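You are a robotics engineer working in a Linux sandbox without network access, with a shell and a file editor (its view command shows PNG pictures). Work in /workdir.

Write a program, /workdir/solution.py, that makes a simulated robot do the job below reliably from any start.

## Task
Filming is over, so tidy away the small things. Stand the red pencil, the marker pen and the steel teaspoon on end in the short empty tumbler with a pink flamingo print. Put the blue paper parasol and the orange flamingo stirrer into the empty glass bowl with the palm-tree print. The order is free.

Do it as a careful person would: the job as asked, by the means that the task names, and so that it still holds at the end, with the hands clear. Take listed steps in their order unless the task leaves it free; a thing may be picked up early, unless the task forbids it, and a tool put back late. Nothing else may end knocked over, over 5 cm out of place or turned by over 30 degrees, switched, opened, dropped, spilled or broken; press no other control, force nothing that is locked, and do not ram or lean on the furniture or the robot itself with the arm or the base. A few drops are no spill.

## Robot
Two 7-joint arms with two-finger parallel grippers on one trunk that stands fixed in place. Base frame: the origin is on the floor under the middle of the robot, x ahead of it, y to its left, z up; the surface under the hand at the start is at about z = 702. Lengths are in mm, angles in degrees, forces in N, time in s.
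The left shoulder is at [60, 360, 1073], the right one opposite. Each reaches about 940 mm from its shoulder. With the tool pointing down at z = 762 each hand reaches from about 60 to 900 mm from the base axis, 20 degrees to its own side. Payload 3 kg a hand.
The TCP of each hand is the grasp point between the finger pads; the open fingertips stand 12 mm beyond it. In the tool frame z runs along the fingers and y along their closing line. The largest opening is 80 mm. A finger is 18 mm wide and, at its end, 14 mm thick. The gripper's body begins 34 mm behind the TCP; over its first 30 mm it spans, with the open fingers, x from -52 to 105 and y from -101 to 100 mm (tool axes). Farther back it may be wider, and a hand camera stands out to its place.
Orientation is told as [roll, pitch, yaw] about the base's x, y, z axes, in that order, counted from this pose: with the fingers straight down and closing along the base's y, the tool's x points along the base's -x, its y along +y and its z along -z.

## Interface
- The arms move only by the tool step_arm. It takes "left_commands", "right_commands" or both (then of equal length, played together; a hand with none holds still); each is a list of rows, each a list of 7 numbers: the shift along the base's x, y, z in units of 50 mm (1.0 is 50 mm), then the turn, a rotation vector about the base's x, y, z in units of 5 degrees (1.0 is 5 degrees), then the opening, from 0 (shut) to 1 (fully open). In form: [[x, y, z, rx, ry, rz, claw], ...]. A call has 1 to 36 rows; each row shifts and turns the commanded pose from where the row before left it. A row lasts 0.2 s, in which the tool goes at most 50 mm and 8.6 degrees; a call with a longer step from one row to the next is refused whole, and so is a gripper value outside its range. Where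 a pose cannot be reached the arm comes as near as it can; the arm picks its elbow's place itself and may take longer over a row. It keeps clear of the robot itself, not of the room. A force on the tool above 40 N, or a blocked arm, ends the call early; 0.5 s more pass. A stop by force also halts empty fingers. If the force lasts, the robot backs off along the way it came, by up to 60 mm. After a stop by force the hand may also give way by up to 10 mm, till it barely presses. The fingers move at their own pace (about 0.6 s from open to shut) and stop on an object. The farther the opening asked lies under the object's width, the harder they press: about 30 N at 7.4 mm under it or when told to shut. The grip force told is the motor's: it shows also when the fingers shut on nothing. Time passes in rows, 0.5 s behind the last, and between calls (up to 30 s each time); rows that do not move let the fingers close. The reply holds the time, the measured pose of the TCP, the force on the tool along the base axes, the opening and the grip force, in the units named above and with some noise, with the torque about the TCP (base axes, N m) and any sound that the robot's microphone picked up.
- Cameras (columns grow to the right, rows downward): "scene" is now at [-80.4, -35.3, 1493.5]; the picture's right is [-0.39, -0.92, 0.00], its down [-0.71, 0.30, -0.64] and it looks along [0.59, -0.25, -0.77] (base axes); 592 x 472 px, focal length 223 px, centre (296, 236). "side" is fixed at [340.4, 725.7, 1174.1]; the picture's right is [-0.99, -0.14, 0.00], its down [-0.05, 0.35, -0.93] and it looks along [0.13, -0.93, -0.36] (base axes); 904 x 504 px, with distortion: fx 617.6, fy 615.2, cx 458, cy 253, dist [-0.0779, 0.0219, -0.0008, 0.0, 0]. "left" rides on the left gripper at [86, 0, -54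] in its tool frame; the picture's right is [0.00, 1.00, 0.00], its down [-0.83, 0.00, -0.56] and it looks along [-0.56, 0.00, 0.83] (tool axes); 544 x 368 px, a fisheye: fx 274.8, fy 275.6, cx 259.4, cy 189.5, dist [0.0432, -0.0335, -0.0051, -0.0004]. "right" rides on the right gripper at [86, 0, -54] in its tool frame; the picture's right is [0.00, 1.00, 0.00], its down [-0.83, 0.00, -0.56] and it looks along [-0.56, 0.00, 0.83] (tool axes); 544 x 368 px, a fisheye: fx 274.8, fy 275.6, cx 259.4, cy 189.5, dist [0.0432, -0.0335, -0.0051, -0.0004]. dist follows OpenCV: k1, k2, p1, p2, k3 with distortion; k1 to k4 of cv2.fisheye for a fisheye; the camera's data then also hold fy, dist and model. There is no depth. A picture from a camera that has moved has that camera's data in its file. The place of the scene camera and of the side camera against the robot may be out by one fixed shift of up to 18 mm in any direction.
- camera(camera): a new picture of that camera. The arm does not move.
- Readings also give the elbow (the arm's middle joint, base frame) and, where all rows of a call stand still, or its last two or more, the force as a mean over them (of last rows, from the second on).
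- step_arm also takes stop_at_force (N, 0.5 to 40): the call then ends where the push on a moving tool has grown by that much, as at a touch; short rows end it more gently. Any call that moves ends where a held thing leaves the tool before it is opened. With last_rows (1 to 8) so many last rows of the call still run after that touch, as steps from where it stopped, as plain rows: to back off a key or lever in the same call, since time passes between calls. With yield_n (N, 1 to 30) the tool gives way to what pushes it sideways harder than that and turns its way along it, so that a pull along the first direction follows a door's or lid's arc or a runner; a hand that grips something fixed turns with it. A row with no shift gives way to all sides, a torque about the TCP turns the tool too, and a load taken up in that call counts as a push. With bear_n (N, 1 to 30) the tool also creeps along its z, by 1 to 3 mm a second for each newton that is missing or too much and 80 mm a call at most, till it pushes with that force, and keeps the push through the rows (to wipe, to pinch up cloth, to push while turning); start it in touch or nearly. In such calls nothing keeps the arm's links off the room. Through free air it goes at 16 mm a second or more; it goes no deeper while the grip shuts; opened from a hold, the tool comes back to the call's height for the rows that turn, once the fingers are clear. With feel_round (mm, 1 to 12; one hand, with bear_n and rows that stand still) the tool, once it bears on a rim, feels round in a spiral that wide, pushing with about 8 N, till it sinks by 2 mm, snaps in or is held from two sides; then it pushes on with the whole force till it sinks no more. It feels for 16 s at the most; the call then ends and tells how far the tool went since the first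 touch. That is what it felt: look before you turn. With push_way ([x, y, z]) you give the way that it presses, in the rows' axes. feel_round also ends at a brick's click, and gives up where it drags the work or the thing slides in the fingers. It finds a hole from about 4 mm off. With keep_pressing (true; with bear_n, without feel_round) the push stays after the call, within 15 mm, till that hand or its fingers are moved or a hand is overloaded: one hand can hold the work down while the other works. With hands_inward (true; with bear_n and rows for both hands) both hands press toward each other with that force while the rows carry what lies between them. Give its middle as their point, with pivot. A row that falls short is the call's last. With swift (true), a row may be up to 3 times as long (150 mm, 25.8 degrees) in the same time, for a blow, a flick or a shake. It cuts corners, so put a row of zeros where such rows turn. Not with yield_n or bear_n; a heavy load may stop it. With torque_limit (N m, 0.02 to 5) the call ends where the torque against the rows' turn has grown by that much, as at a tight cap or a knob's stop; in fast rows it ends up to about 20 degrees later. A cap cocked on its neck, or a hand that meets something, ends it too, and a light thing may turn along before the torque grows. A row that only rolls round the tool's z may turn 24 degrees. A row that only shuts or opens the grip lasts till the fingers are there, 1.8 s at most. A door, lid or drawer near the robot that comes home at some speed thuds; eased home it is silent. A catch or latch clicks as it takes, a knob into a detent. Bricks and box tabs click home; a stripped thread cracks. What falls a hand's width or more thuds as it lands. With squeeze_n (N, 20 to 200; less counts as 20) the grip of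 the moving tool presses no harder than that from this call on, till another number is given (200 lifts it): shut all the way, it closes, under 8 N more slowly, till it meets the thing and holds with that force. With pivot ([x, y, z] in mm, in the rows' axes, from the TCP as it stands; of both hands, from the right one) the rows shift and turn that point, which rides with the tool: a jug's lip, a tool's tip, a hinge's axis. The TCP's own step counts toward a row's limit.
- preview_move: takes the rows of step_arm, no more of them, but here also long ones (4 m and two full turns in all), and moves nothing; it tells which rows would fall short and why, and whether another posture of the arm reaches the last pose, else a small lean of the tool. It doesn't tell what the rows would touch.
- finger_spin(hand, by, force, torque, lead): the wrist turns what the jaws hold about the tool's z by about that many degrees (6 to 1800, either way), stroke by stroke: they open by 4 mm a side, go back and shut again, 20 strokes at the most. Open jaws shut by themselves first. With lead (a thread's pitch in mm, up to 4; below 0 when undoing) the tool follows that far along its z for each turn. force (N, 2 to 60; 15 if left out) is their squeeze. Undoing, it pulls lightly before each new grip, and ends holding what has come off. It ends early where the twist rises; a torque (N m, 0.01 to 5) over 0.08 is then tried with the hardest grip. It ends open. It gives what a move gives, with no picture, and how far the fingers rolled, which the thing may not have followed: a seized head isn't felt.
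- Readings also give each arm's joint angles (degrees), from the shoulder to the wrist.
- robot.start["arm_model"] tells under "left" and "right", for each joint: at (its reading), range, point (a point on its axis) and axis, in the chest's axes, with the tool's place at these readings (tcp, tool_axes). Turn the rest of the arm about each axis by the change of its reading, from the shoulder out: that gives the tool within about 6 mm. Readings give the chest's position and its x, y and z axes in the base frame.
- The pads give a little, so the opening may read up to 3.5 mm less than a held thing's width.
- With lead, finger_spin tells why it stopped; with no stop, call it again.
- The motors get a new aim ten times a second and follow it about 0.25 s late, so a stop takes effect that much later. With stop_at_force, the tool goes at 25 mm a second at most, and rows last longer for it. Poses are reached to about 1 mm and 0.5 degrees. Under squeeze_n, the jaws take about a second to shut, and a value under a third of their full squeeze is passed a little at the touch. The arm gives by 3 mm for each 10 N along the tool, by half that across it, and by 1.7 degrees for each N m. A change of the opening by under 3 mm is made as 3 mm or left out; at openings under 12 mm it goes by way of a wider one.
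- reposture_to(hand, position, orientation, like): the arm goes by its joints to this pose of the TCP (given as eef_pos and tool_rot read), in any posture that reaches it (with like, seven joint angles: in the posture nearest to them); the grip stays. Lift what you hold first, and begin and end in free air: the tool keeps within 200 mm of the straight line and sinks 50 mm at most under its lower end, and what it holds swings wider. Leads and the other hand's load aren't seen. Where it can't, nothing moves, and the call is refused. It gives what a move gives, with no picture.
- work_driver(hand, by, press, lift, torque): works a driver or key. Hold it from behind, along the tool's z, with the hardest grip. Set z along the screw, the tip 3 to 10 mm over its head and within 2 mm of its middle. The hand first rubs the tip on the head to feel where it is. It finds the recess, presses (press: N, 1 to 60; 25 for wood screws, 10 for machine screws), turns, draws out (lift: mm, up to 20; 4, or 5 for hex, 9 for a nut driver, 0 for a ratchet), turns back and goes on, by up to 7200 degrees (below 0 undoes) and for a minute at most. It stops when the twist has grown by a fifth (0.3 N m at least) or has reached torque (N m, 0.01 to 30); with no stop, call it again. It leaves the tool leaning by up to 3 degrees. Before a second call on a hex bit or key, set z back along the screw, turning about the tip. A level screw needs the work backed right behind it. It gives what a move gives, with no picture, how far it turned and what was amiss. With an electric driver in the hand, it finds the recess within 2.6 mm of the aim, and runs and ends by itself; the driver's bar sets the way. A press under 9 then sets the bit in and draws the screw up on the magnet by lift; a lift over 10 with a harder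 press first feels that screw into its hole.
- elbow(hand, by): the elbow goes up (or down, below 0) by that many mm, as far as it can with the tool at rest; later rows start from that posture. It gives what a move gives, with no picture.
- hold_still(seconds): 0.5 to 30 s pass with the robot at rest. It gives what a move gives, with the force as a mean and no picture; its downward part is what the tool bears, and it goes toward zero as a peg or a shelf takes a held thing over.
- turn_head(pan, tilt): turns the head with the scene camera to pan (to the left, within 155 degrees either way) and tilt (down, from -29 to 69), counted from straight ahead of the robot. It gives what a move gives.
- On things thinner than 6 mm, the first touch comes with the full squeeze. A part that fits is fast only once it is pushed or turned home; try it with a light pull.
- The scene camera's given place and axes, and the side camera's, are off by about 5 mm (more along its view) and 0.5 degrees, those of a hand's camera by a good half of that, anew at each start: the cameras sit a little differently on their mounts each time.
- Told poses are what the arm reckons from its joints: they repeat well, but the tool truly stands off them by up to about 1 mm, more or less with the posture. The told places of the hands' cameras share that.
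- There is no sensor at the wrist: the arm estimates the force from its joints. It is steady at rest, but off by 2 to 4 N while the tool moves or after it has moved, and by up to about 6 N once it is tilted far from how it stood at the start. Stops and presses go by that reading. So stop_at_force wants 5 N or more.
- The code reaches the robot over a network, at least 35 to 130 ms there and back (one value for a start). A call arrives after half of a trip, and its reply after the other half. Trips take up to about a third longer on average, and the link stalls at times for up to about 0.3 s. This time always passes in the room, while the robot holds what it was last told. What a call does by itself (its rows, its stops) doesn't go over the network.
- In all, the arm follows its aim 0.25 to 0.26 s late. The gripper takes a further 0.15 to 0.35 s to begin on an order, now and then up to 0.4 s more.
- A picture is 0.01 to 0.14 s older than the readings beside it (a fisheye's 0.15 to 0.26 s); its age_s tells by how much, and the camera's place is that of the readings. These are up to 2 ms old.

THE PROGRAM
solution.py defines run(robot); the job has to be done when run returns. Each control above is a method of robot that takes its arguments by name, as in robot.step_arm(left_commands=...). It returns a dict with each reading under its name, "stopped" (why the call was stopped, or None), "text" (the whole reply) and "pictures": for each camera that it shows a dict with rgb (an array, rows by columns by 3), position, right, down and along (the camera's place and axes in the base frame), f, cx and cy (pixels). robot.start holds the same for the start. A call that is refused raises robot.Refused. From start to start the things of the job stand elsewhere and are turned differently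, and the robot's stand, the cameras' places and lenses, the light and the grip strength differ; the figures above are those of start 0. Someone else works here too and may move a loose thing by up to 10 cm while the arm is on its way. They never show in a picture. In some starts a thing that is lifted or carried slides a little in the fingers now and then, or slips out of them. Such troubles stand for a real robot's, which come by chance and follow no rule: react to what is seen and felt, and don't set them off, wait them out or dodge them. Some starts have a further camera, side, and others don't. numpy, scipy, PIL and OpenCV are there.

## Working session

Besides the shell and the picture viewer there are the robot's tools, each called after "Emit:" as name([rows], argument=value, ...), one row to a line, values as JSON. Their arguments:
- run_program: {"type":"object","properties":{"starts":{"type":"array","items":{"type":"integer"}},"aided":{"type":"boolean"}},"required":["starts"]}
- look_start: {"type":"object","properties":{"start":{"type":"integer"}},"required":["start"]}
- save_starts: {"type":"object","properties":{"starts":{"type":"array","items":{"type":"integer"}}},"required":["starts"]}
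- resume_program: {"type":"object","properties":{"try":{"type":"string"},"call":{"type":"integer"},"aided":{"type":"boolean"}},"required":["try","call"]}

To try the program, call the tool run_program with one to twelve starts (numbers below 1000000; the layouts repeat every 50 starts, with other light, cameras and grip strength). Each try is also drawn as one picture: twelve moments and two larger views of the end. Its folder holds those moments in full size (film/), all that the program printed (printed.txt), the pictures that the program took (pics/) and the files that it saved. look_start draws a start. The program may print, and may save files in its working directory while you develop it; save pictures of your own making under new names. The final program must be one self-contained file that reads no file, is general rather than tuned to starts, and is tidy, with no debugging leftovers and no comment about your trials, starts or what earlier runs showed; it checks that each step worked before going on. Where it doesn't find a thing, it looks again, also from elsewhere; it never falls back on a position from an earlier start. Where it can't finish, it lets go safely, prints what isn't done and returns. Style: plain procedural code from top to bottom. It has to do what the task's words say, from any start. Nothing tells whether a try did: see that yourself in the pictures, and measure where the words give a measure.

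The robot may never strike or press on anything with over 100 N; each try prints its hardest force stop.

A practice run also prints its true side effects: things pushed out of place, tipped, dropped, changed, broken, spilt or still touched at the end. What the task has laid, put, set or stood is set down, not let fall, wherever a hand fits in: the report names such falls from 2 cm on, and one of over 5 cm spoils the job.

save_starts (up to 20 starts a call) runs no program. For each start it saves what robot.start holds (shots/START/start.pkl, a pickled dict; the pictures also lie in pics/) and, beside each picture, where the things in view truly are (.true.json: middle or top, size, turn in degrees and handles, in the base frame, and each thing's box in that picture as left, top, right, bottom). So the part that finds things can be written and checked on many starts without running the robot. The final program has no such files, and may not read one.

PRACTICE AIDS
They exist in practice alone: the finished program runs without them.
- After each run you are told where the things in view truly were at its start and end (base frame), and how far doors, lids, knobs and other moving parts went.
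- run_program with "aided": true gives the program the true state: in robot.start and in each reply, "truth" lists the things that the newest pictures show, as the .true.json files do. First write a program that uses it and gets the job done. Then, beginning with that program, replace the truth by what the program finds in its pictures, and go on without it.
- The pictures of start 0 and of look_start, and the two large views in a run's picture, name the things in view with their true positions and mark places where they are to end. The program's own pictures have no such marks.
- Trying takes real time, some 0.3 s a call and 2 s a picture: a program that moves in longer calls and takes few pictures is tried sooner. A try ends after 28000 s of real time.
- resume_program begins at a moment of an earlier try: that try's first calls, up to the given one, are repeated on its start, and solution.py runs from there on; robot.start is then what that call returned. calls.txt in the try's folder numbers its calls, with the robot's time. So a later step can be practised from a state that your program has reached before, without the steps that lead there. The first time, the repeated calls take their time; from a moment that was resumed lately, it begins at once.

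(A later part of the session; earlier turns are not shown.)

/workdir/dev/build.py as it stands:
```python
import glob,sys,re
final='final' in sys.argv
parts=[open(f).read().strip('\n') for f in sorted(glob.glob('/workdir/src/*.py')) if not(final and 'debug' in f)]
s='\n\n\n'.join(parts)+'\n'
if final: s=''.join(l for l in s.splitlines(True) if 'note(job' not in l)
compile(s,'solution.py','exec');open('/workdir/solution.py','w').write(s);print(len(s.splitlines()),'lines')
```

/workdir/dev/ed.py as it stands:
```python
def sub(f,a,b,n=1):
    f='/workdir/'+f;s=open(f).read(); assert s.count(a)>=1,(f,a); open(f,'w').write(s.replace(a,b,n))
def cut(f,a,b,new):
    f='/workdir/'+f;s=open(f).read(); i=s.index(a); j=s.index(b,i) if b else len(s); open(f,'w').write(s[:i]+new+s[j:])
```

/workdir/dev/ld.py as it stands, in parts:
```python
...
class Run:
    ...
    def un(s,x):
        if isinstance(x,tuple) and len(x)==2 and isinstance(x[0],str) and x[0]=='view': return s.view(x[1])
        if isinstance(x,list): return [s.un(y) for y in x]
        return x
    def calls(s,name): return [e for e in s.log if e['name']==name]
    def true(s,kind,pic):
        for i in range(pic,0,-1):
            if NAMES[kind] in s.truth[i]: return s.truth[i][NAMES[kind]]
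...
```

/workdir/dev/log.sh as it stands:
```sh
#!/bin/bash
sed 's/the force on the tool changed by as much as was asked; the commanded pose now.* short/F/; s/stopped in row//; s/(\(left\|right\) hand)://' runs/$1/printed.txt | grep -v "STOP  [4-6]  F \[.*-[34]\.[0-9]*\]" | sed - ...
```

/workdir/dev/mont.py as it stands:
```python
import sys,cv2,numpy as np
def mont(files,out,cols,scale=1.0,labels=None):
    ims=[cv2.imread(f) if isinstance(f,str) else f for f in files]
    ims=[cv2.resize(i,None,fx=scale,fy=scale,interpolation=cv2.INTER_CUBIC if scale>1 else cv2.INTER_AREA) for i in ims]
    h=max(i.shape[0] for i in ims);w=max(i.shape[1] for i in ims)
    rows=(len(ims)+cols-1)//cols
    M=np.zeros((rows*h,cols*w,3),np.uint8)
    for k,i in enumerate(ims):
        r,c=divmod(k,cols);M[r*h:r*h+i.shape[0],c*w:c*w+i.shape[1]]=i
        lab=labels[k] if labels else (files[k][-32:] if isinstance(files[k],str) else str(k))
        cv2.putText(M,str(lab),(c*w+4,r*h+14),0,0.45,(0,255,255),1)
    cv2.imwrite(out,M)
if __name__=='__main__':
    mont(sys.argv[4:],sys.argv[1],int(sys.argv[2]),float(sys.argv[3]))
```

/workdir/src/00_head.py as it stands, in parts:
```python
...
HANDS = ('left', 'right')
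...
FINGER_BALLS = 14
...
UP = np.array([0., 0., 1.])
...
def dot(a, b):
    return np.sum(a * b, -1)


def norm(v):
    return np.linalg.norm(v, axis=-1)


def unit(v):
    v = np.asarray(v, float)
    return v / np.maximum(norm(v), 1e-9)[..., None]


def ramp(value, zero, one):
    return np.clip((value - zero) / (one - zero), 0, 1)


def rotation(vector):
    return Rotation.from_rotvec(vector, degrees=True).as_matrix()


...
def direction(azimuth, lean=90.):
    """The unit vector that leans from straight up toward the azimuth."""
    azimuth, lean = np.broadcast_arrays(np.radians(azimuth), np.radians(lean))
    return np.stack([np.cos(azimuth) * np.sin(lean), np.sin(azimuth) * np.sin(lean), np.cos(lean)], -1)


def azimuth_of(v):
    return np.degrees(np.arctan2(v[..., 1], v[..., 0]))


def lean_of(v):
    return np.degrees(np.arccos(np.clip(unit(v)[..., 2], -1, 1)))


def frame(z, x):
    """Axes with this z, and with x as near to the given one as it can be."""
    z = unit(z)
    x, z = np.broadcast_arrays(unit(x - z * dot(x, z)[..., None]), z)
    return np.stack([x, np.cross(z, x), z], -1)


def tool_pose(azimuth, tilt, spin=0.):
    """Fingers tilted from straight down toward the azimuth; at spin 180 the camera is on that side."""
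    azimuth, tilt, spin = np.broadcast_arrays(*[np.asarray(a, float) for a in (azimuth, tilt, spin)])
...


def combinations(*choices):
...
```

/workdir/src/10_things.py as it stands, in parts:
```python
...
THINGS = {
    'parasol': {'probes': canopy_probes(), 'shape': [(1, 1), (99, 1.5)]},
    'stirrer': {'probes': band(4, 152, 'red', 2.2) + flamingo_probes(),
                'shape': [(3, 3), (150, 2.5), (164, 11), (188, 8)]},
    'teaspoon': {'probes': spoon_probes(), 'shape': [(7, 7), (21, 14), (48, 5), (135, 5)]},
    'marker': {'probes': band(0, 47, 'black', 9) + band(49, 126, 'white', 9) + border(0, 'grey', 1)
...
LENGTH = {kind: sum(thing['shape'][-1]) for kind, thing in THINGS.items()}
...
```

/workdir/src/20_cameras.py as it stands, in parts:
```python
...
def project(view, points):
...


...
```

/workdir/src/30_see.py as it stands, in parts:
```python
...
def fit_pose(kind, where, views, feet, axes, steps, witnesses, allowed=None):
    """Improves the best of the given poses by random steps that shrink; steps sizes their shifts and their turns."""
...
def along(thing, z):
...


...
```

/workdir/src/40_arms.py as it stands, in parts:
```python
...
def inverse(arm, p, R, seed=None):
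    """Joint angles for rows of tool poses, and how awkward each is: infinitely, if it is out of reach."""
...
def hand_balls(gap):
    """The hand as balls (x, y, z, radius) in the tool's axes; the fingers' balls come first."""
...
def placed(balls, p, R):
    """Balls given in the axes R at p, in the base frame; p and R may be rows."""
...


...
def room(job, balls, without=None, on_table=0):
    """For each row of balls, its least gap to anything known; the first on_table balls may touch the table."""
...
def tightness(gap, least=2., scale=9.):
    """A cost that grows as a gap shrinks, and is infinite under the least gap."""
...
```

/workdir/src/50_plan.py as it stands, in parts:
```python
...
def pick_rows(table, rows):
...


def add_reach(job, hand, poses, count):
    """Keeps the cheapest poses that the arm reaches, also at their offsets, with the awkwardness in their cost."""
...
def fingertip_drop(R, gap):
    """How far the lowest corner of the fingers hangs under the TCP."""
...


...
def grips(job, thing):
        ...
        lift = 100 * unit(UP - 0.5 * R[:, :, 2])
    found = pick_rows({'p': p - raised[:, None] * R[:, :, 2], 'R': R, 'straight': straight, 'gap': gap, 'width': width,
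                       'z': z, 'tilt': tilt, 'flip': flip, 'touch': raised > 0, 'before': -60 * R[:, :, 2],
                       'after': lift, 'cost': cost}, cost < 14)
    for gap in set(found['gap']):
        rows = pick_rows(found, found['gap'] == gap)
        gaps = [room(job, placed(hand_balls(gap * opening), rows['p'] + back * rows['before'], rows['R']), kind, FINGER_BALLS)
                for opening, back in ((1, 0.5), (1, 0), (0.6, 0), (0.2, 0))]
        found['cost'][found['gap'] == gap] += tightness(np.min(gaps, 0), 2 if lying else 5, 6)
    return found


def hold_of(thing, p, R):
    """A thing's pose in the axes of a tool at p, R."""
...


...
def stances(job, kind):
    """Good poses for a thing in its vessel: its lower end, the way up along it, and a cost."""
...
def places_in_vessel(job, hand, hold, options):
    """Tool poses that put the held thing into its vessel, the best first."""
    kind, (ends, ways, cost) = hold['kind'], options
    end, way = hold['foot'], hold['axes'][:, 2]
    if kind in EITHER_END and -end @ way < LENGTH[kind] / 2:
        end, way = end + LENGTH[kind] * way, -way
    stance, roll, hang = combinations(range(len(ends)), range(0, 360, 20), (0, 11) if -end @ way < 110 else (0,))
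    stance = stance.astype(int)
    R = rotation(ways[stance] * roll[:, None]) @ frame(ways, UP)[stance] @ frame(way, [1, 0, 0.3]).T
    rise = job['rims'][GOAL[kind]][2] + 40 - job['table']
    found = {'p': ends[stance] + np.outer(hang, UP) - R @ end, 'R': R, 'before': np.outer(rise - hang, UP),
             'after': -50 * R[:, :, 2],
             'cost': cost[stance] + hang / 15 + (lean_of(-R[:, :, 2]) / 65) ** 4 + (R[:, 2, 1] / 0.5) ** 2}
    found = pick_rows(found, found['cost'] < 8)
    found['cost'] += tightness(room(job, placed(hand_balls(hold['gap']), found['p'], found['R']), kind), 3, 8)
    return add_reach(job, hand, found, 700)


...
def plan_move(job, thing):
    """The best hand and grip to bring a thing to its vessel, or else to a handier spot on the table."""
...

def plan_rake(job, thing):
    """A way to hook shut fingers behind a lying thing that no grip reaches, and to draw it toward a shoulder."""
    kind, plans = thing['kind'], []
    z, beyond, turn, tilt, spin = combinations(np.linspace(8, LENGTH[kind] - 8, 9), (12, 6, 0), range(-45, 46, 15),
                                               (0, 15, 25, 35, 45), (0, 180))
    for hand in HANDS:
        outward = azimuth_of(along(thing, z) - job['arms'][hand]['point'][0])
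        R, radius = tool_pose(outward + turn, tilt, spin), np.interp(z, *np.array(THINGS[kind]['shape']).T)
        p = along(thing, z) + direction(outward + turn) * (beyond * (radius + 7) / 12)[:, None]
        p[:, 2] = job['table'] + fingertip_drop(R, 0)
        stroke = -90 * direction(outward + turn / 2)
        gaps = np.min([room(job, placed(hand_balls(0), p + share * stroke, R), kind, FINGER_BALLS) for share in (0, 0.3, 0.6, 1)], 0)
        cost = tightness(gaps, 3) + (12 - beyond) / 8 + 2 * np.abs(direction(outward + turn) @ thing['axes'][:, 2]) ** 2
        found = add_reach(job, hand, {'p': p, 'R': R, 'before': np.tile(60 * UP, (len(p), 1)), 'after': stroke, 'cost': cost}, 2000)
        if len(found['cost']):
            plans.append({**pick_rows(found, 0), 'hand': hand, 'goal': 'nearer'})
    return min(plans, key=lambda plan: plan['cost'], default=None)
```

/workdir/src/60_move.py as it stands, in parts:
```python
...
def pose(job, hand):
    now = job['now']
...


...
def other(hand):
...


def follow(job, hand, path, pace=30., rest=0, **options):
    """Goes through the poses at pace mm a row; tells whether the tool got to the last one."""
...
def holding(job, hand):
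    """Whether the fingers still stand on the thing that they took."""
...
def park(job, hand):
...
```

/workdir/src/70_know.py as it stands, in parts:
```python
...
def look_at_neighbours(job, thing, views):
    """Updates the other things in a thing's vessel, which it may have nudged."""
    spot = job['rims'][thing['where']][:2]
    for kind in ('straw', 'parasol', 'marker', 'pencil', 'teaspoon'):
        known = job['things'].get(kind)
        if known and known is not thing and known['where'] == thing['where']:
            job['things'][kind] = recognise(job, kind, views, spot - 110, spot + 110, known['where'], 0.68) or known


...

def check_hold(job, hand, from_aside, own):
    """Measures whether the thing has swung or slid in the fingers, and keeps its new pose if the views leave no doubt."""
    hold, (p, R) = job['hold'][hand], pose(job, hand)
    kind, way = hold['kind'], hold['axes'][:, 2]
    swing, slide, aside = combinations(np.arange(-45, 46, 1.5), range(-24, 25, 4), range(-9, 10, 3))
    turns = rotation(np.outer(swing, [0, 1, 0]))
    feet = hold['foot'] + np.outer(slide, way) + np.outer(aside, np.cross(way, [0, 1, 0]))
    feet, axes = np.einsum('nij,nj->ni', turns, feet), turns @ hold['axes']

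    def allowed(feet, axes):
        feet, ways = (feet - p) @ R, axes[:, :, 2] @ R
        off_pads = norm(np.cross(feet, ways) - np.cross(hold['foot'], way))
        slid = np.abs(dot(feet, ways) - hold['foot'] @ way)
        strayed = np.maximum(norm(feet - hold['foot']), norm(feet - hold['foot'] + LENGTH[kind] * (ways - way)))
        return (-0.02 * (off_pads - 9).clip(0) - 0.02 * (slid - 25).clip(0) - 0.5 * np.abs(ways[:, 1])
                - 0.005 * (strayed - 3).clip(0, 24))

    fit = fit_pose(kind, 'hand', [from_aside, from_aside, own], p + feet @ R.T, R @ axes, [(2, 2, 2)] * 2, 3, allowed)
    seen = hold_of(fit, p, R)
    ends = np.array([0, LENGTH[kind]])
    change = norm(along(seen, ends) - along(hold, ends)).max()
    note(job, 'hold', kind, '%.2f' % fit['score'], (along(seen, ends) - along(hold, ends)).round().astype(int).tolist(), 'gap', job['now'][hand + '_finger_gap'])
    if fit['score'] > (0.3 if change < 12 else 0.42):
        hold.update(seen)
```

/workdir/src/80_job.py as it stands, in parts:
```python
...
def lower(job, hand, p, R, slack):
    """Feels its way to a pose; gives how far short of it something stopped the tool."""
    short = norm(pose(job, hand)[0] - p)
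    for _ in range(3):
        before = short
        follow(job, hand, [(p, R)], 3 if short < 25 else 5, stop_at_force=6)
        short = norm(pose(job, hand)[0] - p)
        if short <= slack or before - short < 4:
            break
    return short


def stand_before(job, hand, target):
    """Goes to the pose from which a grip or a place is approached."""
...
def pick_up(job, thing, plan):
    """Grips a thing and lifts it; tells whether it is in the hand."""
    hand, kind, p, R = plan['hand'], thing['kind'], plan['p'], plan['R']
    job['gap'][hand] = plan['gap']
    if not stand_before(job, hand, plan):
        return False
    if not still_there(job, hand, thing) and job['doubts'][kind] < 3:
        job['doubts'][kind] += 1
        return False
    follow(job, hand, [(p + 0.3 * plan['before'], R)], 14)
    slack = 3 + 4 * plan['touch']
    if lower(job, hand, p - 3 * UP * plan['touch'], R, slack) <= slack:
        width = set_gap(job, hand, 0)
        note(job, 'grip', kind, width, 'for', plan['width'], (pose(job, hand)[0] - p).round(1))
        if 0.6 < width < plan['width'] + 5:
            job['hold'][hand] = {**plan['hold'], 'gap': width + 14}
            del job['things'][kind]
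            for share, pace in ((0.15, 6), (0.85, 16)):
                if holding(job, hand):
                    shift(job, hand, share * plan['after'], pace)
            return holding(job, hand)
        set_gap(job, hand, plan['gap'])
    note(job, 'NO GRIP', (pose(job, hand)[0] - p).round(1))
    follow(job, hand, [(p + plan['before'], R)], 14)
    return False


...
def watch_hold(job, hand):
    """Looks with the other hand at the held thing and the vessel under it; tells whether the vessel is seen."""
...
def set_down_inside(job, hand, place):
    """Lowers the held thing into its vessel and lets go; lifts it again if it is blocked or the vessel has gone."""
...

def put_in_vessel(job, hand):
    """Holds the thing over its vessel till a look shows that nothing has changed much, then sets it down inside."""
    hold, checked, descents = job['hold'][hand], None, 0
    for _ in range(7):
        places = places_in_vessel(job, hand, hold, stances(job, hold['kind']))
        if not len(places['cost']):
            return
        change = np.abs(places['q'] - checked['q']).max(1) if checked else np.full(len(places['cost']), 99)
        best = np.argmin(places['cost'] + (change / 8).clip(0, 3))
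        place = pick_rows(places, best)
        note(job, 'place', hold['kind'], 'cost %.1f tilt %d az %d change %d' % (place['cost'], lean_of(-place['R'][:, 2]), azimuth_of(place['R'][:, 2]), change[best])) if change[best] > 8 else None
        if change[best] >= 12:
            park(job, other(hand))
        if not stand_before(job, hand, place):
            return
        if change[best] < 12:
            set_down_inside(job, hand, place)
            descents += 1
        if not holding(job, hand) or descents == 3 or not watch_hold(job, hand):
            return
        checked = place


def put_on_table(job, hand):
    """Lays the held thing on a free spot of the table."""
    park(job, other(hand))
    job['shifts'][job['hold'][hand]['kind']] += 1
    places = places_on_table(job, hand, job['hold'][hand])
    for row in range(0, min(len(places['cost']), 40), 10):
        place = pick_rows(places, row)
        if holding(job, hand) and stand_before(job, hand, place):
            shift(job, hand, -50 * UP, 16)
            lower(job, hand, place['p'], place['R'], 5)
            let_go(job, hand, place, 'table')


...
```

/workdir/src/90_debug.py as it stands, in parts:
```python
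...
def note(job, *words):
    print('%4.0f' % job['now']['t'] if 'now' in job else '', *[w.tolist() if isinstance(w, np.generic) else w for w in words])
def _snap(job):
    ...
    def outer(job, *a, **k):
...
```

```bash
cd /workdir && cat > dev/t_hh.py <<'E'
import sys;sys.path.insert(0,'dev')
from ld import *
import io,contextlib,copy
for d in sys.argv[1:]:
    r=Run(d)
    for e in r.calls('check_hold'):
        hand=e['args'][0];views=r.un(list(e['args'][1:]))
        job=copy.deepcopy(e['job']);hold=job['hold'][hand];k=hold['kind'];p,R=pose(job,hand);t=r.true(k,e['pic'])
        f=lambda: '%s tilt %d'%(((np.array(t['centre'])-p-R@along(hold,LENGTH[k]/2))@R).round(),min(lean_of(R@hold['axes'][:,2]),180-lean_of(R@hold['axes'][:,2])))
        a=f();buf=io.StringIO()
        with contextlib.redirect_stdout(buf): check_hold(job,hand,*views)
        print(d[-2:],e['pic'],k[:4],a,'>',f(),'true',t['tilt'],buf.getvalue().split()[3])
E
python3 dev/t_hh.py 011_start3 011_start4 011_start5 011_start9; grep -A3 -n "PLAN marker" runs/011_start5/printed.txt | cut -c1-400
```

```text
t3 18 para [-1.  0.  1.] tilt 35 > [ 1. -1. -0.] tilt 39 true 39 0.60
t3 28 stir [2. 0. 2.] tilt 55 > [ 2. -1.  2.] tilt 54 true 55 0.70
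t3 53 mark [1. 2. 1.] tilt 16 > [-0.  0. -3.] tilt 20 true 74 0.70
t3 62 penc [-1.  0.  0.] tilt 22 > [ 0. -2. -0.] tilt 21 true 73 0.63
t4 18 para [-3.  1.  1.] tilt 35 > [-1.  1.  1.] tilt 39 true 40 0.63
t4 28 stir [-2. -1.  3.] tilt 54 > [ 4. -1.  1.] tilt 53 true 53 0.37
t4 43 teas [3. 1. 1.] tilt 15 > [-7.  1. -5.] tilt 25 true 74 0.44
t4 52 mark [-1. -1. -0.] tilt 16 > [-1.  1. -2.] tilt 14 true 74 0.49
t4 57 mark [ 2. -1.  0.] tilt 15 > [ 2.  1. -2.] tilt 15 true 74 0.73
t4 66 penc [2. 0. 2.] tilt 21 > [ 0. -0.  2.] tilt 20 true 70 0.84
t5 21 para [1. 0. 0.] tilt 35 > [ 2. -2. -2.] tilt 33 true 30 0.43
t5 32 stir [-1.  0.  2.] tilt 54 > [-2. -0. -3.] tilt 54 true 54 0.55
t5 41 teas [-1.  0.  0.] tilt 15 > [-1.  3. -2.] tilt 15 true 75 0.58
t5 50 mark [-3. -1.  0.] tilt 9 > [-4. -0. -0.] tilt 8 true 80 0.47
t5 52 mark [-4.  0. -0.] tilt 10 > [-4.  1.  1.] tilt 10 true 79 0.49
t5 54 mark [-4.  1.  1.] tilt 10 > [-4. -1. -0.] tilt 9 true 79 0.46
t5 63 penc [ 1. -0.  1.] tilt 16 > [-4. -0. -1.] tilt 16 true 75 0.88
t9 24 para [1. 1. 2.] tilt 35 > [ 0. -1.  0.] tilt 35 true 35 0.73
t9 33 stir [ 1.  1. -4.] tilt 55 > [ 2. -0. -1.] tilt 55 true 55 0.56
t9 47 teas [-2. -0.  1.] tilt 16 > [2. 0. 2.] tilt 18 true 77 0.61
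t9 56 mark [ 3. -0.  2.] tilt 10 > [-9. -1.  8.] tilt 11 true 80 0.63
t9 65 penc [1. 0. 2.] tilt 22 > [ 4. -3. -3.] tilt 21 true 79 0.81
40: 420 PLAN marker left tumbler cost 2.2 total 4.59 z 20 tilt -25 flip -1 gap 38
41- 439 left STOP stopped in row 7 (left hand): the force on the tool passed its limit at 40 N (the readings are from after the  short [-0.2 -1.2 -2.9]
42- 441 grip marker 19.3 for 18.0 [ 0.  1. -0.]
43- 444 place marker cost 2.4 tilt 54 az -149 change 99
```

```bash
cd /workdir && python3 - <<'E'
import sys;sys.path.insert(0,'dev')
from ed import *
cut('src/70_know.py','def check_hold',None,'''def check_hold(job, hand, from_aside, own):
    """Measures whether the thing has swung or slid in the fingers, and keeps its new pose if the views leave no doubt."""
    hold, (p, R) = job['hold'][hand], pose(job, hand)
    kind, way = hold['kind'], hold['axes'][:, 2]
    swing, slide, aside = combinations(np.arange(-45, 46, 1.5), range(-24, 25, 4), range(-6, 7, 3))
    turns = rotation(np.outer(swing, [0, 1, 0]))
    feet = hold['foot'] + np.outer(slide, way) + np.outer(aside, np.cross(way, [0, 1, 0]))
    feet, axes = p + np.einsum('nij,nj->ni', turns, feet) @ R.T, R @ turns @ hold['axes']

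    def strayed(feet, axes):
        off = (feet - p) @ R - hold['foot']
        return np.maximum(norm(off), norm(off + LENGTH[kind] * (axes[..., 2] @ R - way)))

    def between_pads(feet, axes):
        feet, ways = (feet - p) @ R, axes[..., 2] @ R
        off_pads = norm(np.cross(feet, ways) - np.cross(hold['foot'], way))
        slid = np.abs(dot(feet, ways) - hold['foot'] @ way)
        return -0.02 * (off_pads - 7).clip(0) - 0.02 * (slid - 25).clip(0) - 0.5 * np.abs(ways[:, 1])

    same, free = (fit_pose(kind, 'hand', [from_aside, from_aside, own], feet, axes, [(2, 2, 2)] * 2, 3, allowed)
                  for allowed in (lambda *poses: -0.1 * (strayed(*poses) - 7).clip(0), between_pads))
    note(job, 'hold', kind, '%.2f %.2f' % (same['score'], free['score']), 'by', strayed(free['foot'], free['axes']).round(), 'gap', job['now'][hand + '_finger_gap'])
    if free['score'] > max(0.48, same['score'] + 0.14):
        hold.update(hold_of(free, p, R))
''')
sub('dev/t_hh.py',"buf.getvalue().split()[3])","*buf.getvalue().split()[3:7])")
sub('dev/t_h.py',"buf.getvalue().split()[3])","' '.join(buf.getvalue().split()[3:5]))")
E
python3 dev/t_h.py 011_start3 011_start4 011_start5 011_start9 010_start0 010_start2
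```

```text
t3 18 para  1> 1 (0.63 0.62) 12> 2 (0.41 0.62) 19> 2 (0.35 0.62) 13> 2 (0.23 0.62)
t3 28 stir  2> 2 (0.70 0.69) 17> 3 (0.28 0.69) 28> 3 (0.36 0.69) 12>12 (0.67 0.68)
t3 53 mark  2> 2 (0.70 0.72) 11> 3 (0.40 0.72) 20> 3 (0.32 0.72) 13>13 (0.60 0.72)
t3 62 penc  0> 0 (0.63 0.63) 12> 1 (0.10 0.63) 24> 1 (0.06 0.63) 15>15 (0.59 0.63)
t4 18 para  3> 3 (0.65 0.65) 15> 1 (0.48 0.65) 17> 1 (0.39 0.65) 14> 1 (0.34 0.65)
t4 28 stir  3> 3 (0.40 0.40) 20>20 (0.21 0.40) 24>24 (0.34 0.40) 15>15 (0.41 0.40)
t4 43 teas  2> 2 (0.46 0.51)  5> 5 (0.43 0.51) 15> 8 (0.35 0.51) 12>12 (0.37 0.51)
t4 52 mark  1> 1 (0.50 0.50) 10> 4 (0.31 0.50) 19> 3 (0.32 0.48) 14>14 (0.42 0.50)
t4 57 mark  2> 2 (0.75 0.74)  9> 3 (0.51 0.74) 20> 3 (0.31 0.74) 16>16 (0.63 0.74)
t4 66 penc  2> 2 (0.84 0.84) 13> 1 (0.39 0.84) 22> 1 (0.34 0.83) 12>12 (0.79 0.84)
t5 21 para  0> 0 (0.47 0.44) 11>11 (0.40 0.44) 20>20 (0.30 0.44) 14>14 (0.23 0.44)
t5 32 stir  2> 2 (0.55 0.59) 18>11 (0.18 0.59) 26>13 (0.30 0.60) 14>14 (0.59 0.60)
t5 41 teas  0> 0 (0.60 0.61)  5> 8 (0.44 0.61) 12> 8 (0.28 0.58) 15>15 (0.52 0.63)
t5 50 mark  2> 2 (0.48 0.48) 12>12 (0.44 0.48) 18>18 (0.37 0.47) 12>12 (0.39 0.48)
t5 52 mark  3> 3 (0.50 0.49) 12>12 (0.44 0.49) 19> 4 (0.34 0.49) 11>11 (0.43 0.49)
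t5 54 mark  4> 4 (0.47 0.47) 13>13 (0.43 0.47) 18>18 (0.33 0.47) 12>12 (0.41 0.47)
t5 63 penc  1> 1 (0.90 0.91) 13> 6 (0.40 0.91) 21> 6 (0.40 0.91) 15>15 (0.79 0.91)
t9 24 para  2> 2 (0.73 0.73) 10> 0 (0.57 0.73) 22> 0 (0.41 0.73) 13> 0 (0.39 0.72)
t9 33 stir  4> 4 (0.56 0.56) 19> 2 (0.14 0.56) 23> 2 (0.12 0.56) 18>18 (0.53 0.56)
t9 47 teas  2> 2 (0.64 0.63)  6> 2 (0.48 0.63)  9> 5 (0.20 0.64) 17> 2 (0.44 0.63)
t9 56 mark  3>11 (0.49 0.66) 12>12 (0.58 0.66) 21>11 (0.32 0.66) 11>11 (0.45 0.66)
t9 65 penc  1> 1 (0.83 0.83) 14> 6 (0.31 0.83) 21> 6 (0.39 0.83) 16>16 (0.78 0.83)
t0 18 para  1> 1 (0.74 0.73) 12>12 (0.60 0.73) 18> 2 (0.55 0.73) 14> 2 (0.46 0.73)
t0 27 stir  8> 3 (0.40 0.72)  6> 3 (0.33 0.72) 32> 2 (0.34 0.72) 15> 2 (0.37 0.72)
t0 34 teas  1> 1 (0.39 0.45)  9> 9 (0.17 0.45) 16>16 (0.34 0.38) 13>13 (0.25 0.44)
t0 41 mark  2> 2 (0.65 0.65) 10> 3 (0.33 0.65) 19> 3 (0.35 0.65) 14>14 (0.58 0.65)
t0 52 penc  3> 3 (0.66 0.66) 13> 4 (0.11 0.66) 18> 2 (0.06 0.66) 11>11 (0.62 0.66)
t2 18 para  2> 2 (0.64 0.65) 13> 4 (0.44 0.65) 20> 4 (0.41 0.65) 13> 4 (0.26 0.65)
t2 33 stir  1> 1 (0.37 0.36) 12>12 (0.24 0.36) 25>25 (0.34 0.37) 14>14 (0.36 0.37)
t2 54 teas  1> 1 (0.59 0.58) 13> 4 (0.43 0.58) 23> 5 (0.16 0.56) 13>13 (0.52 0.56)
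t2 64 mark  2> 2 (0.54 0.54) 10> 4 (0.23 0.54) 19> 4 (0.13 0.54) 13>13 (0.49 0.54)
t2 75 penc  4> 4 (0.92 0.92) 12> 3 (0.38 0.92) 24> 3 (0.39 0.92) 10>10 (0.87 0.92)
```

```bash
cd /workdir && cat > dev/t_h2.py <<'E'
import sys;sys.path.insert(0,'dev')
from ld import *
import copy
ims=[]
for a in sys.argv[1:]:
    d,pic=a.split(':');r=Run(d)
    for e in r.calls('check_hold'):
        if e['pic']!=int(pic): continue
        hand=e['args'][0];views=r.un(list(e['args'][1:]));job=copy.deepcopy(e['job']);hold=job['hold'][hand];k=hold['kind'];p,R=pose(job,hand)
        old=p+along(hold,np.linspace(0,LENGTH[k],8))@R.T;check_hold(job,hand,*views);new=p+along(hold,np.linspace(0,LENGTH[k],8))@R.T
        for v in views:
            im=cv2.resize(v['rgb'],None,fx=2,fy=2)
            for pts,col in((old,(0,255,0)),(new,(255,0,255))):
              for q in project(v,pts): cv2.circle(im,tuple(int(x) for x in q*2),2,col,-1)
            c=(project(v,old[4])*2).astype(int);ims.append(np.pad(im,((300,300),(300,300),(0,0)))[c[1]+100:c[1]+500,c[0]+100:c[0]+500])
cv2.imwrite('view/a.png',np.hstack(ims)[:,:,::-1])
E
python3 dev/t_h2.py 011_start9:56 011_start5:32
```

```text
 530 hold marker 0.49 0.66 by 15.0 gap 15.8
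 272 hold stirrer 0.55 0.59 by 13.0 gap 3.4
```

View /workdir/view/a.png

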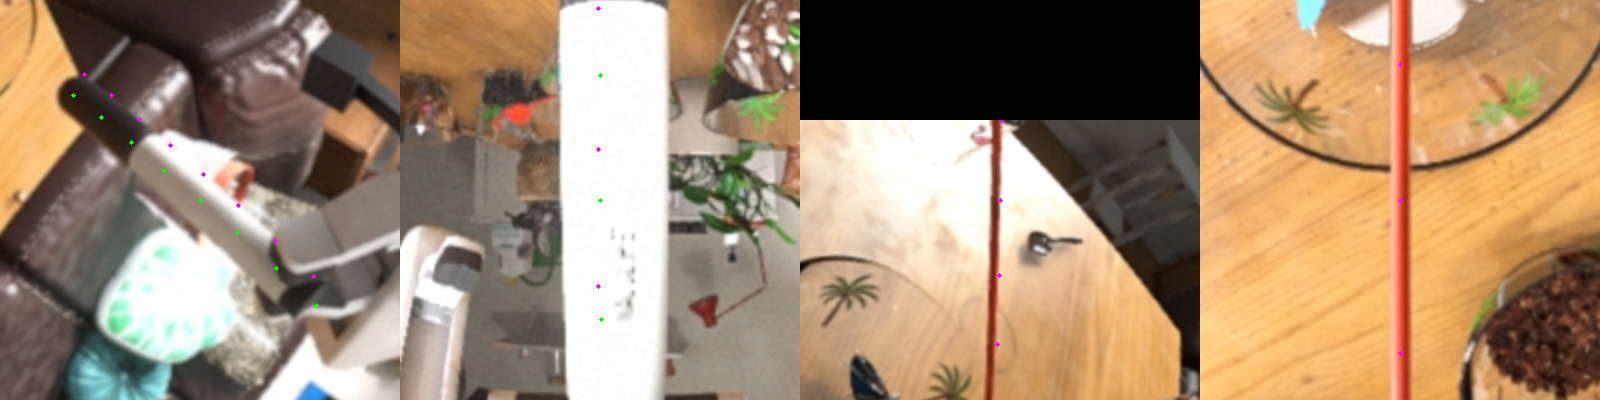

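```bash
cd /workdir && python3 - <<'E'
import sys;sys.path.insert(0,'dev')
from ed import *
sub('src/70_know.py',"same['score'] + 0.14","same['score'] + 0.19")
sub('src/70_know.py',"for kind in ('straw', 'parasol', 'marker', 'pencil', 'teaspoon'):","for kind in ('straw', 'parasol', 'marker', 'pencil'):")
sub('src/50_plan.py',"tightness(np.min(gaps, 0), 2 if lying else 5, 6)","tightness(np.min(gaps, 0), np.where(lying | (rows['tilt'] > 65), 1.5, 5), 6)")
cut('src/50_plan.py','def plan_rake',None,'''def plan_rake(job, thing):
    """A way to hook shut fingers behind a lying thing that no grip reaches, and to draw it toward a shoulder."""
    kind, plans, lengths = thing['kind'], [], np.array([0, 15, 30, 45, 60, 75, 90])
    z, beyond, turn, tilt, spin = combinations(np.linspace(8, LENGTH[kind] - 8, 12), (12, 6, 0), range(-40, 41, 10),
                                               (0, 15, 25, 35, 40, 45), (0, 180))
    for hand in HANDS:
        outward = azimuth_of(along(thing, z) - job['arms'][hand]['point'][0])
        R, radius = tool_pose(outward + turn, tilt, spin), np.interp(z, *np.array(THINGS[kind]['shape']).T)
        p, way = along(thing, z) + direction(outward + turn) * (beyond * (radius + 7) / 12)[:, None], -direction(outward)
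        p[:, 2] = job['table'] + fingertip_drop(R, 0)
        gaps = np.minimum.accumulate([room(job, placed(hand_balls(0), p + length * way, R), kind, FINGER_BALLS)
                                      for length in lengths])
        costs = tightness(gaps, 3) + np.where(lengths > 15, (90 - lengths) / 15, np.inf)[:, None]
        cost = costs.min(0) + (12 - beyond) / 8 + 2 * (way @ thing['axes'][:, 2]) ** 2
        found = add_reach(job, hand, {'p': p, 'R': R, 'before': np.tile(60 * UP, (len(p), 1)),
                                      'after': way * lengths[costs.argmin(0), None], 'cost': cost}, 2500)
        if len(found['cost']):
            plans.append({**pick_rows(found, 0), 'hand': hand, 'goal': 'nearer'})
    return min(plans, key=lambda plan: plan['cost'], default=None)
''')
sub('src/80_job.py',"3 if short < 25 else 5","2 if short < 25 else 5")
sub('src/80_job.py',"p - 3 * UP * plan['touch']","p - 2 * UP * plan['touch']")
E
cat > dev/t_k.py <<'E'
import sys;sys.path.insert(0,'dev')
from ld import *
import copy
r=Run('011_start3')
e=[e for e in r.calls('plan_move') if e['args'][0]['kind']=='teaspoon'][0]
job,thing=e['job'],e['args'][0];kind='teaspoon'
pl=plan_rake(job,thing);print(pl, pl and lean_of(-pl['R'][:,2]))
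if pl:
  print('z',(pl['p']-thing['foot'])@thing['axes'])
E
python3 dev/t_k.py
```

```text
None None
```

```bash
cd /workdir && cat >> dev/t_k.py <<'E'
hand='left';arm=job['arms'][hand]
z, beyond, turn, tilt, spin = combinations(np.linspace(8, LENGTH[kind] - 8, 12), (12,6,0), range(-40, 41, 10),(30,35,40, 45,50), (0,45,90,135,-45,-90,-135, 180))
outward = azimuth_of(along(thing, z) - job['arms'][hand]['point'][0])
R, radius = tool_pose(outward + turn, tilt, spin), np.interp(z, *np.array(THINGS[kind]['shape']).T)
p = along(thing, z) + direction(outward + turn) * (beyond * (radius + 7) / 12)[:, None]
p[:, 2] = job['table'] + fingertip_drop(R, 0)
q,aw=inverse(arm,p,R);ok=np.isfinite(aw)
z,beyond,turn,tilt,spin,p,R,q=[a[ok] for a in (z,beyond,turn,tilt,spin,p,R,q)]
b=placed(hand_balls(0),p,R);G={}
G['table']=room({**job,'rims':{},'things':{},'leaves':[]},b,kind,14)
for k in ('glass','tumbler'): G[k]=room({**job,'rims':{k:job['rims'][k]},'things':{},'leaves':[]},b,kind,999)
G['straw']=room({**job,'rims':{},'leaves':[]},b,kind,999)
m=np.min(list(G.values()),0)
for i in np.argsort(-m)[:14]: print(z[i].round(),beyond[i],turn[i],tilt[i],spin[i],{k:v[i].round(1) for k,v in G.items()},q[i].round())
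print(np.unique(z.round()))
E
python3 dev/t_k.py | sed 's/np.float64//g'
```

```text
None None
121.0 0.0 -20.0 35.0 180.0 {'table': (20.2), 'glass': (20.0), 'tumbler': (15.1), 'straw': (44.8)} [   3.   91.   31.   39.  -22.   23. -204.]
121.0 0.0 -30.0 40.0 180.0 {'table': (14.7), 'glass': (17.7), 'tumbler': (18.5), 'straw': (44.9)} [ 15.  88.   2.  36.  43.  27. 114.]
121.0 0.0 -10.0 35.0 180.0 {'table': (20.2), 'glass': (11.9), 'tumbler': (15.4), 'straw': (41.6)} [  15.   86.    6.   43.    8.   17. -201.]
109.0 0.0 -10.0 40.0 180.0 {'table': (14.7), 'glass': (12.2), 'tumbler': (11.8), 'straw': (42.3)} [  13.   87.    9.   43.    9.   11. -204.]
132.0 0.0 -10.0 35.0 180.0 {'table': (20.2), 'glass': (14.1), 'tumbler': (11.2), 'straw': (39.9)} [  15.   84.    6.   46.    8.   16. -201.]
98.0 0.0 -10.0 40.0 180.0 {'table': (14.7), 'glass': (11.1), 'tumbler': (17.3), 'straw': (41.8)} [  13.   90.    8.   38.    9.   14. -203.]
132.0 6.0 -10.0 40.0 180.0 {'table': (14.7), 'glass': (11.9), 'tumbler': (10.4), 'straw': (40.6)} [  14.   87.    9.   44.    8.   11. -204.]
132.0 0.0 -10.0 30.0 180.0 {'table': (25.4), 'glass': (10.3), 'tumbler': (17.9), 'straw': (38.3)} [  16.   86.    4.   41.    6.   25. -198.]
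132.0 0.0 -20.0 30.0 45.0 {'table': (10.0), 'glass': (16.3), 'tumbler': (20.9), 'straw': (49.4)} [ 14.  87.   6.  38.  12.  29. -78.]
132.0 0.0 -10.0 30.0 45.0 {'table': (10.0), 'glass': (12.2), 'tumbler': (18.8), 'straw': (45.1)} [ 16.  85.   4.  42.   6.  24. -63.]
121.0 0.0 -10.0 30.0 45.0 {'table': (10.0), 'glass': (17.6), 'tumbler': (25.7), 'straw': (51.3)} [ 15.  88.   3.  36.   6.  27. -62.]
121.0 6.0 -10.0 40.0 180.0 {'table': (14.7), 'glass': (9.6), 'tumbler': (13.4), 'straw': (39.0)} [  14.   89.    8.   40.    9.   12. -204.]
132.0 12.0 -10.0 45.0 180.0 {'table': (9.0), 'glass': (9.5), 'tumbler': (11.0), 'straw': (38.8)} [  12.   91.   15.   39.    2.    7. -204.]
121.0 6.0 -30.0 45.0 180.0 {'table': (9.0), 'glass': (19.2), 'tumbler': (18.9), 'straw': (46.9)} [  9.  91.  20.  34.  27.  22. 113.]
[ 87.  98. 109. 121. 132.]
```

```bash
cd /workdir && python3 - <<'E'
import sys;sys.path.insert(0,'dev')
from ed import *
cut('src/50_plan.py','def plan_rake',None,'''def plan_rake(job, thing):
    """A way to hook shut fingers behind a lying thing that no grip reaches, and to draw it toward a shoulder."""
    kind, plans, lengths = thing['kind'], [], np.arange(0, 91, 15)
    z, beyond, turn, tilt, spin = combinations(np.linspace(8, LENGTH[kind] - 8, 12), (1, 0.5, 0), range(-40, 41, 10),
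                                               (0, 15, 25, 30, 35, 40, 45), (0, 45, -45, 180))
    for hand in HANDS:
        outward = azimuth_of(along(thing, z) - job['arms'][hand]['point'][0])
        R, radius = tool_pose(outward + turn, tilt, spin), np.interp(z, *np.array(THINGS[kind]['shape']).T)
        p = along(thing, z) + direction(outward + turn) * (beyond * (radius + 7))[:, None]
        p[:, 2] = job['table'] + fingertip_drop(R, 0)
        cost = tightness(room(job, placed(hand_balls(0), p, R), kind, FINGER_BALLS), 3) + 1.5 * (1 - beyond) + (spin % 180 > 0)
        found = add_reach(job, hand, {'p': p, 'R': R, 'before': np.tile(60 * UP, (len(p), 1)), 'outward': outward,
                                      'cost': cost}, 4000)
        for veer in range(-60, 61, 20) if len(found['cost']) else ():
            way = -direction(found['outward'] + veer)
            gaps = np.minimum.accumulate([room(job, placed(hand_balls(0), found['p'] + length * way, found['R']), kind,
                                               FINGER_BALLS) for length in lengths])
            costs = (found['cost'] + tightness(gaps, 3) + np.where(lengths > 15, (90 - lengths) / 15, np.inf)[:, None]
                     + (veer / 45) ** 2 + 3 * (way @ thing['axes'][:, 2]) ** 2)
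            length, row = np.unravel_index(costs.argmin(), costs.shape)
            if np.isfinite(costs.min()):
                plans.append({**pick_rows(found, row), 'after': lengths[length] * way[row], 'cost': costs.min(),
                              'hand': hand, 'goal': 'nearer'})
    return min(plans, key=lambda plan: plan['cost'], default=None)
''')
cut('src/80_job.py','def put_in_vessel','def put_on_table','''def put_in_vessel(job, hand):
    """Holds the thing over its vessel till a look shows that nothing has changed much, then sets it down inside."""
    hold, checked, blocked = job['hold'][hand], None, []
    for _ in range(8):
        ends, ways, cost = stances(job, hold['kind'])
        for end in blocked:
            cost = cost + 3 * ramp(norm(ends - end), 20, 8)
        places = places_in_vessel(job, hand, hold, (ends, ways, cost))
        if not len(places['cost']):
            return
        change = np.abs(places['q'] - checked['q']).max(1) if checked else np.full(len(places['cost']), 99)
        best = np.argmin(places['cost'] + (change / 8).clip(0, 3))
        place = pick_rows(places, best)
        note(job, 'place', hold['kind'], 'cost %.1f tilt %d az %d change %d' % (place['cost'], lean_of(-place['R'][:, 2]), azimuth_of(place['R'][:, 2]), change[best])) if change[best] > 8 else None
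        if change[best] < 12 and follow(job, hand, [(place['p'] + place['before'], place['R'])], 14):
            set_down_inside(job, hand, place)
            blocked.append(place['end'])
        elif not (park(job, other(hand)) and stand_before(job, hand, place)):
            return
        if not holding(job, hand) or len(blocked) == 3 or not watch_hold(job, hand):
            return
        checked = place


''')
sub('src/50_plan.py',"             'after': -50 * R[:, :, 2],\n","             'after': -50 * R[:, :, 2], 'end': ends[stance],\n")
E
cat > dev/t_k.py <<'E'
import sys;sys.path.insert(0,'dev')
from ld import *
import copy
r=Run('011_start3')
e=[e for e in r.calls('plan_move') if e['args'][0]['kind']=='teaspoon'][0]
job,thing=e['job'],e['args'][0];kind='teaspoon'
for it in range(5):
  t0=time.time();pl=plan_move(job,thing) or plan_rake(job,thing)
  print(pl and (pl['goal'],pl['cost'].round(1),lean_of(-pl['R'][:,2]).round(),pl['after'].round(),pl['q'].round(),'z',(pl['p']-thing['foot'])@thing['axes']),round(time.time()-t0,1))
  if not pl or pl['goal']!='nearer': break
  z=(pl['p']-thing['foot'])@thing['axes'][:,2];pt=along(thing,z);c=along(thing,45)
  for s in range(20):
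      pt=pt+pl['after']/20*.85;d=unit(pt-c);c=pt-d*(z-45)
  thing['axes']=frame(d,np.cross(UP,d));thing['foot']=c-45*d;print(along(thing,70),d)
E
python3 dev/t_k.py | sed 's/np.float64//g'
```

```text
('nearer', (13.5), (30.0), array([-19.,  88.,  -0.]), array([ 14.,  87.,   6.,  38.,  12.,  29., -78.]), 'z', array([  0.  ,  10.82, 132.  ])) 2.7
[922.66 181.28 709.  ] [-0.99 -0.12  0.  ]
('tumbler', (3.7), (25.0), array([-14.,  -2.,  99.]), array([  15.,   85.,   -4.,   39.,   -9.,   33., -151.]), 'z', array([  0.  ,   7.68, 104.27])) 3.6
```

```bash
cd /workdir && python3 - <<'E'
import sys;sys.path.insert(0,'dev')
from ed import *
sub('src/90_debug.py',"""    print('%4.0f' % job['now']['t'] if 'now' in job else '', *[w.tolist() if isinstance(w, np.generic) else w for w in words])""",
"""    if 'robot' not in job: return print('%4.0f' % job['now']['t'] if 'now' in job else '', *words)
    with open('notes.txt', 'a') as f: print('%4.0f' % job['now']['t'], *[w.tolist() if isinstance(w, np.generic) else w for w in words], file=f)""")
E
sed -i 's#runs/$1/printed.txt#runs/$1/notes.txt#; s/STOP  \[4-6\]  F \\\[.\*-\[34\]/STOP  [0-9]*  F \\[.* -[1-4]/' dev/log.sh; cat dev/log.sh; python3 dev/build.py
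```

```text
#!/bin/bash
sed 's/the force on the tool changed by as much as was asked; the commanded pose now.* short/F/; s/stopped in row//; s/(\(left\|right\) hand)://' runs/$1/notes.txt | grep -v "STOP  [0-9]*  F \[.* -[1-4]\.[0-9]*\]" | sed -n "${2:-1},${3:-999}p" | cut -c1-140
1434 lines
```

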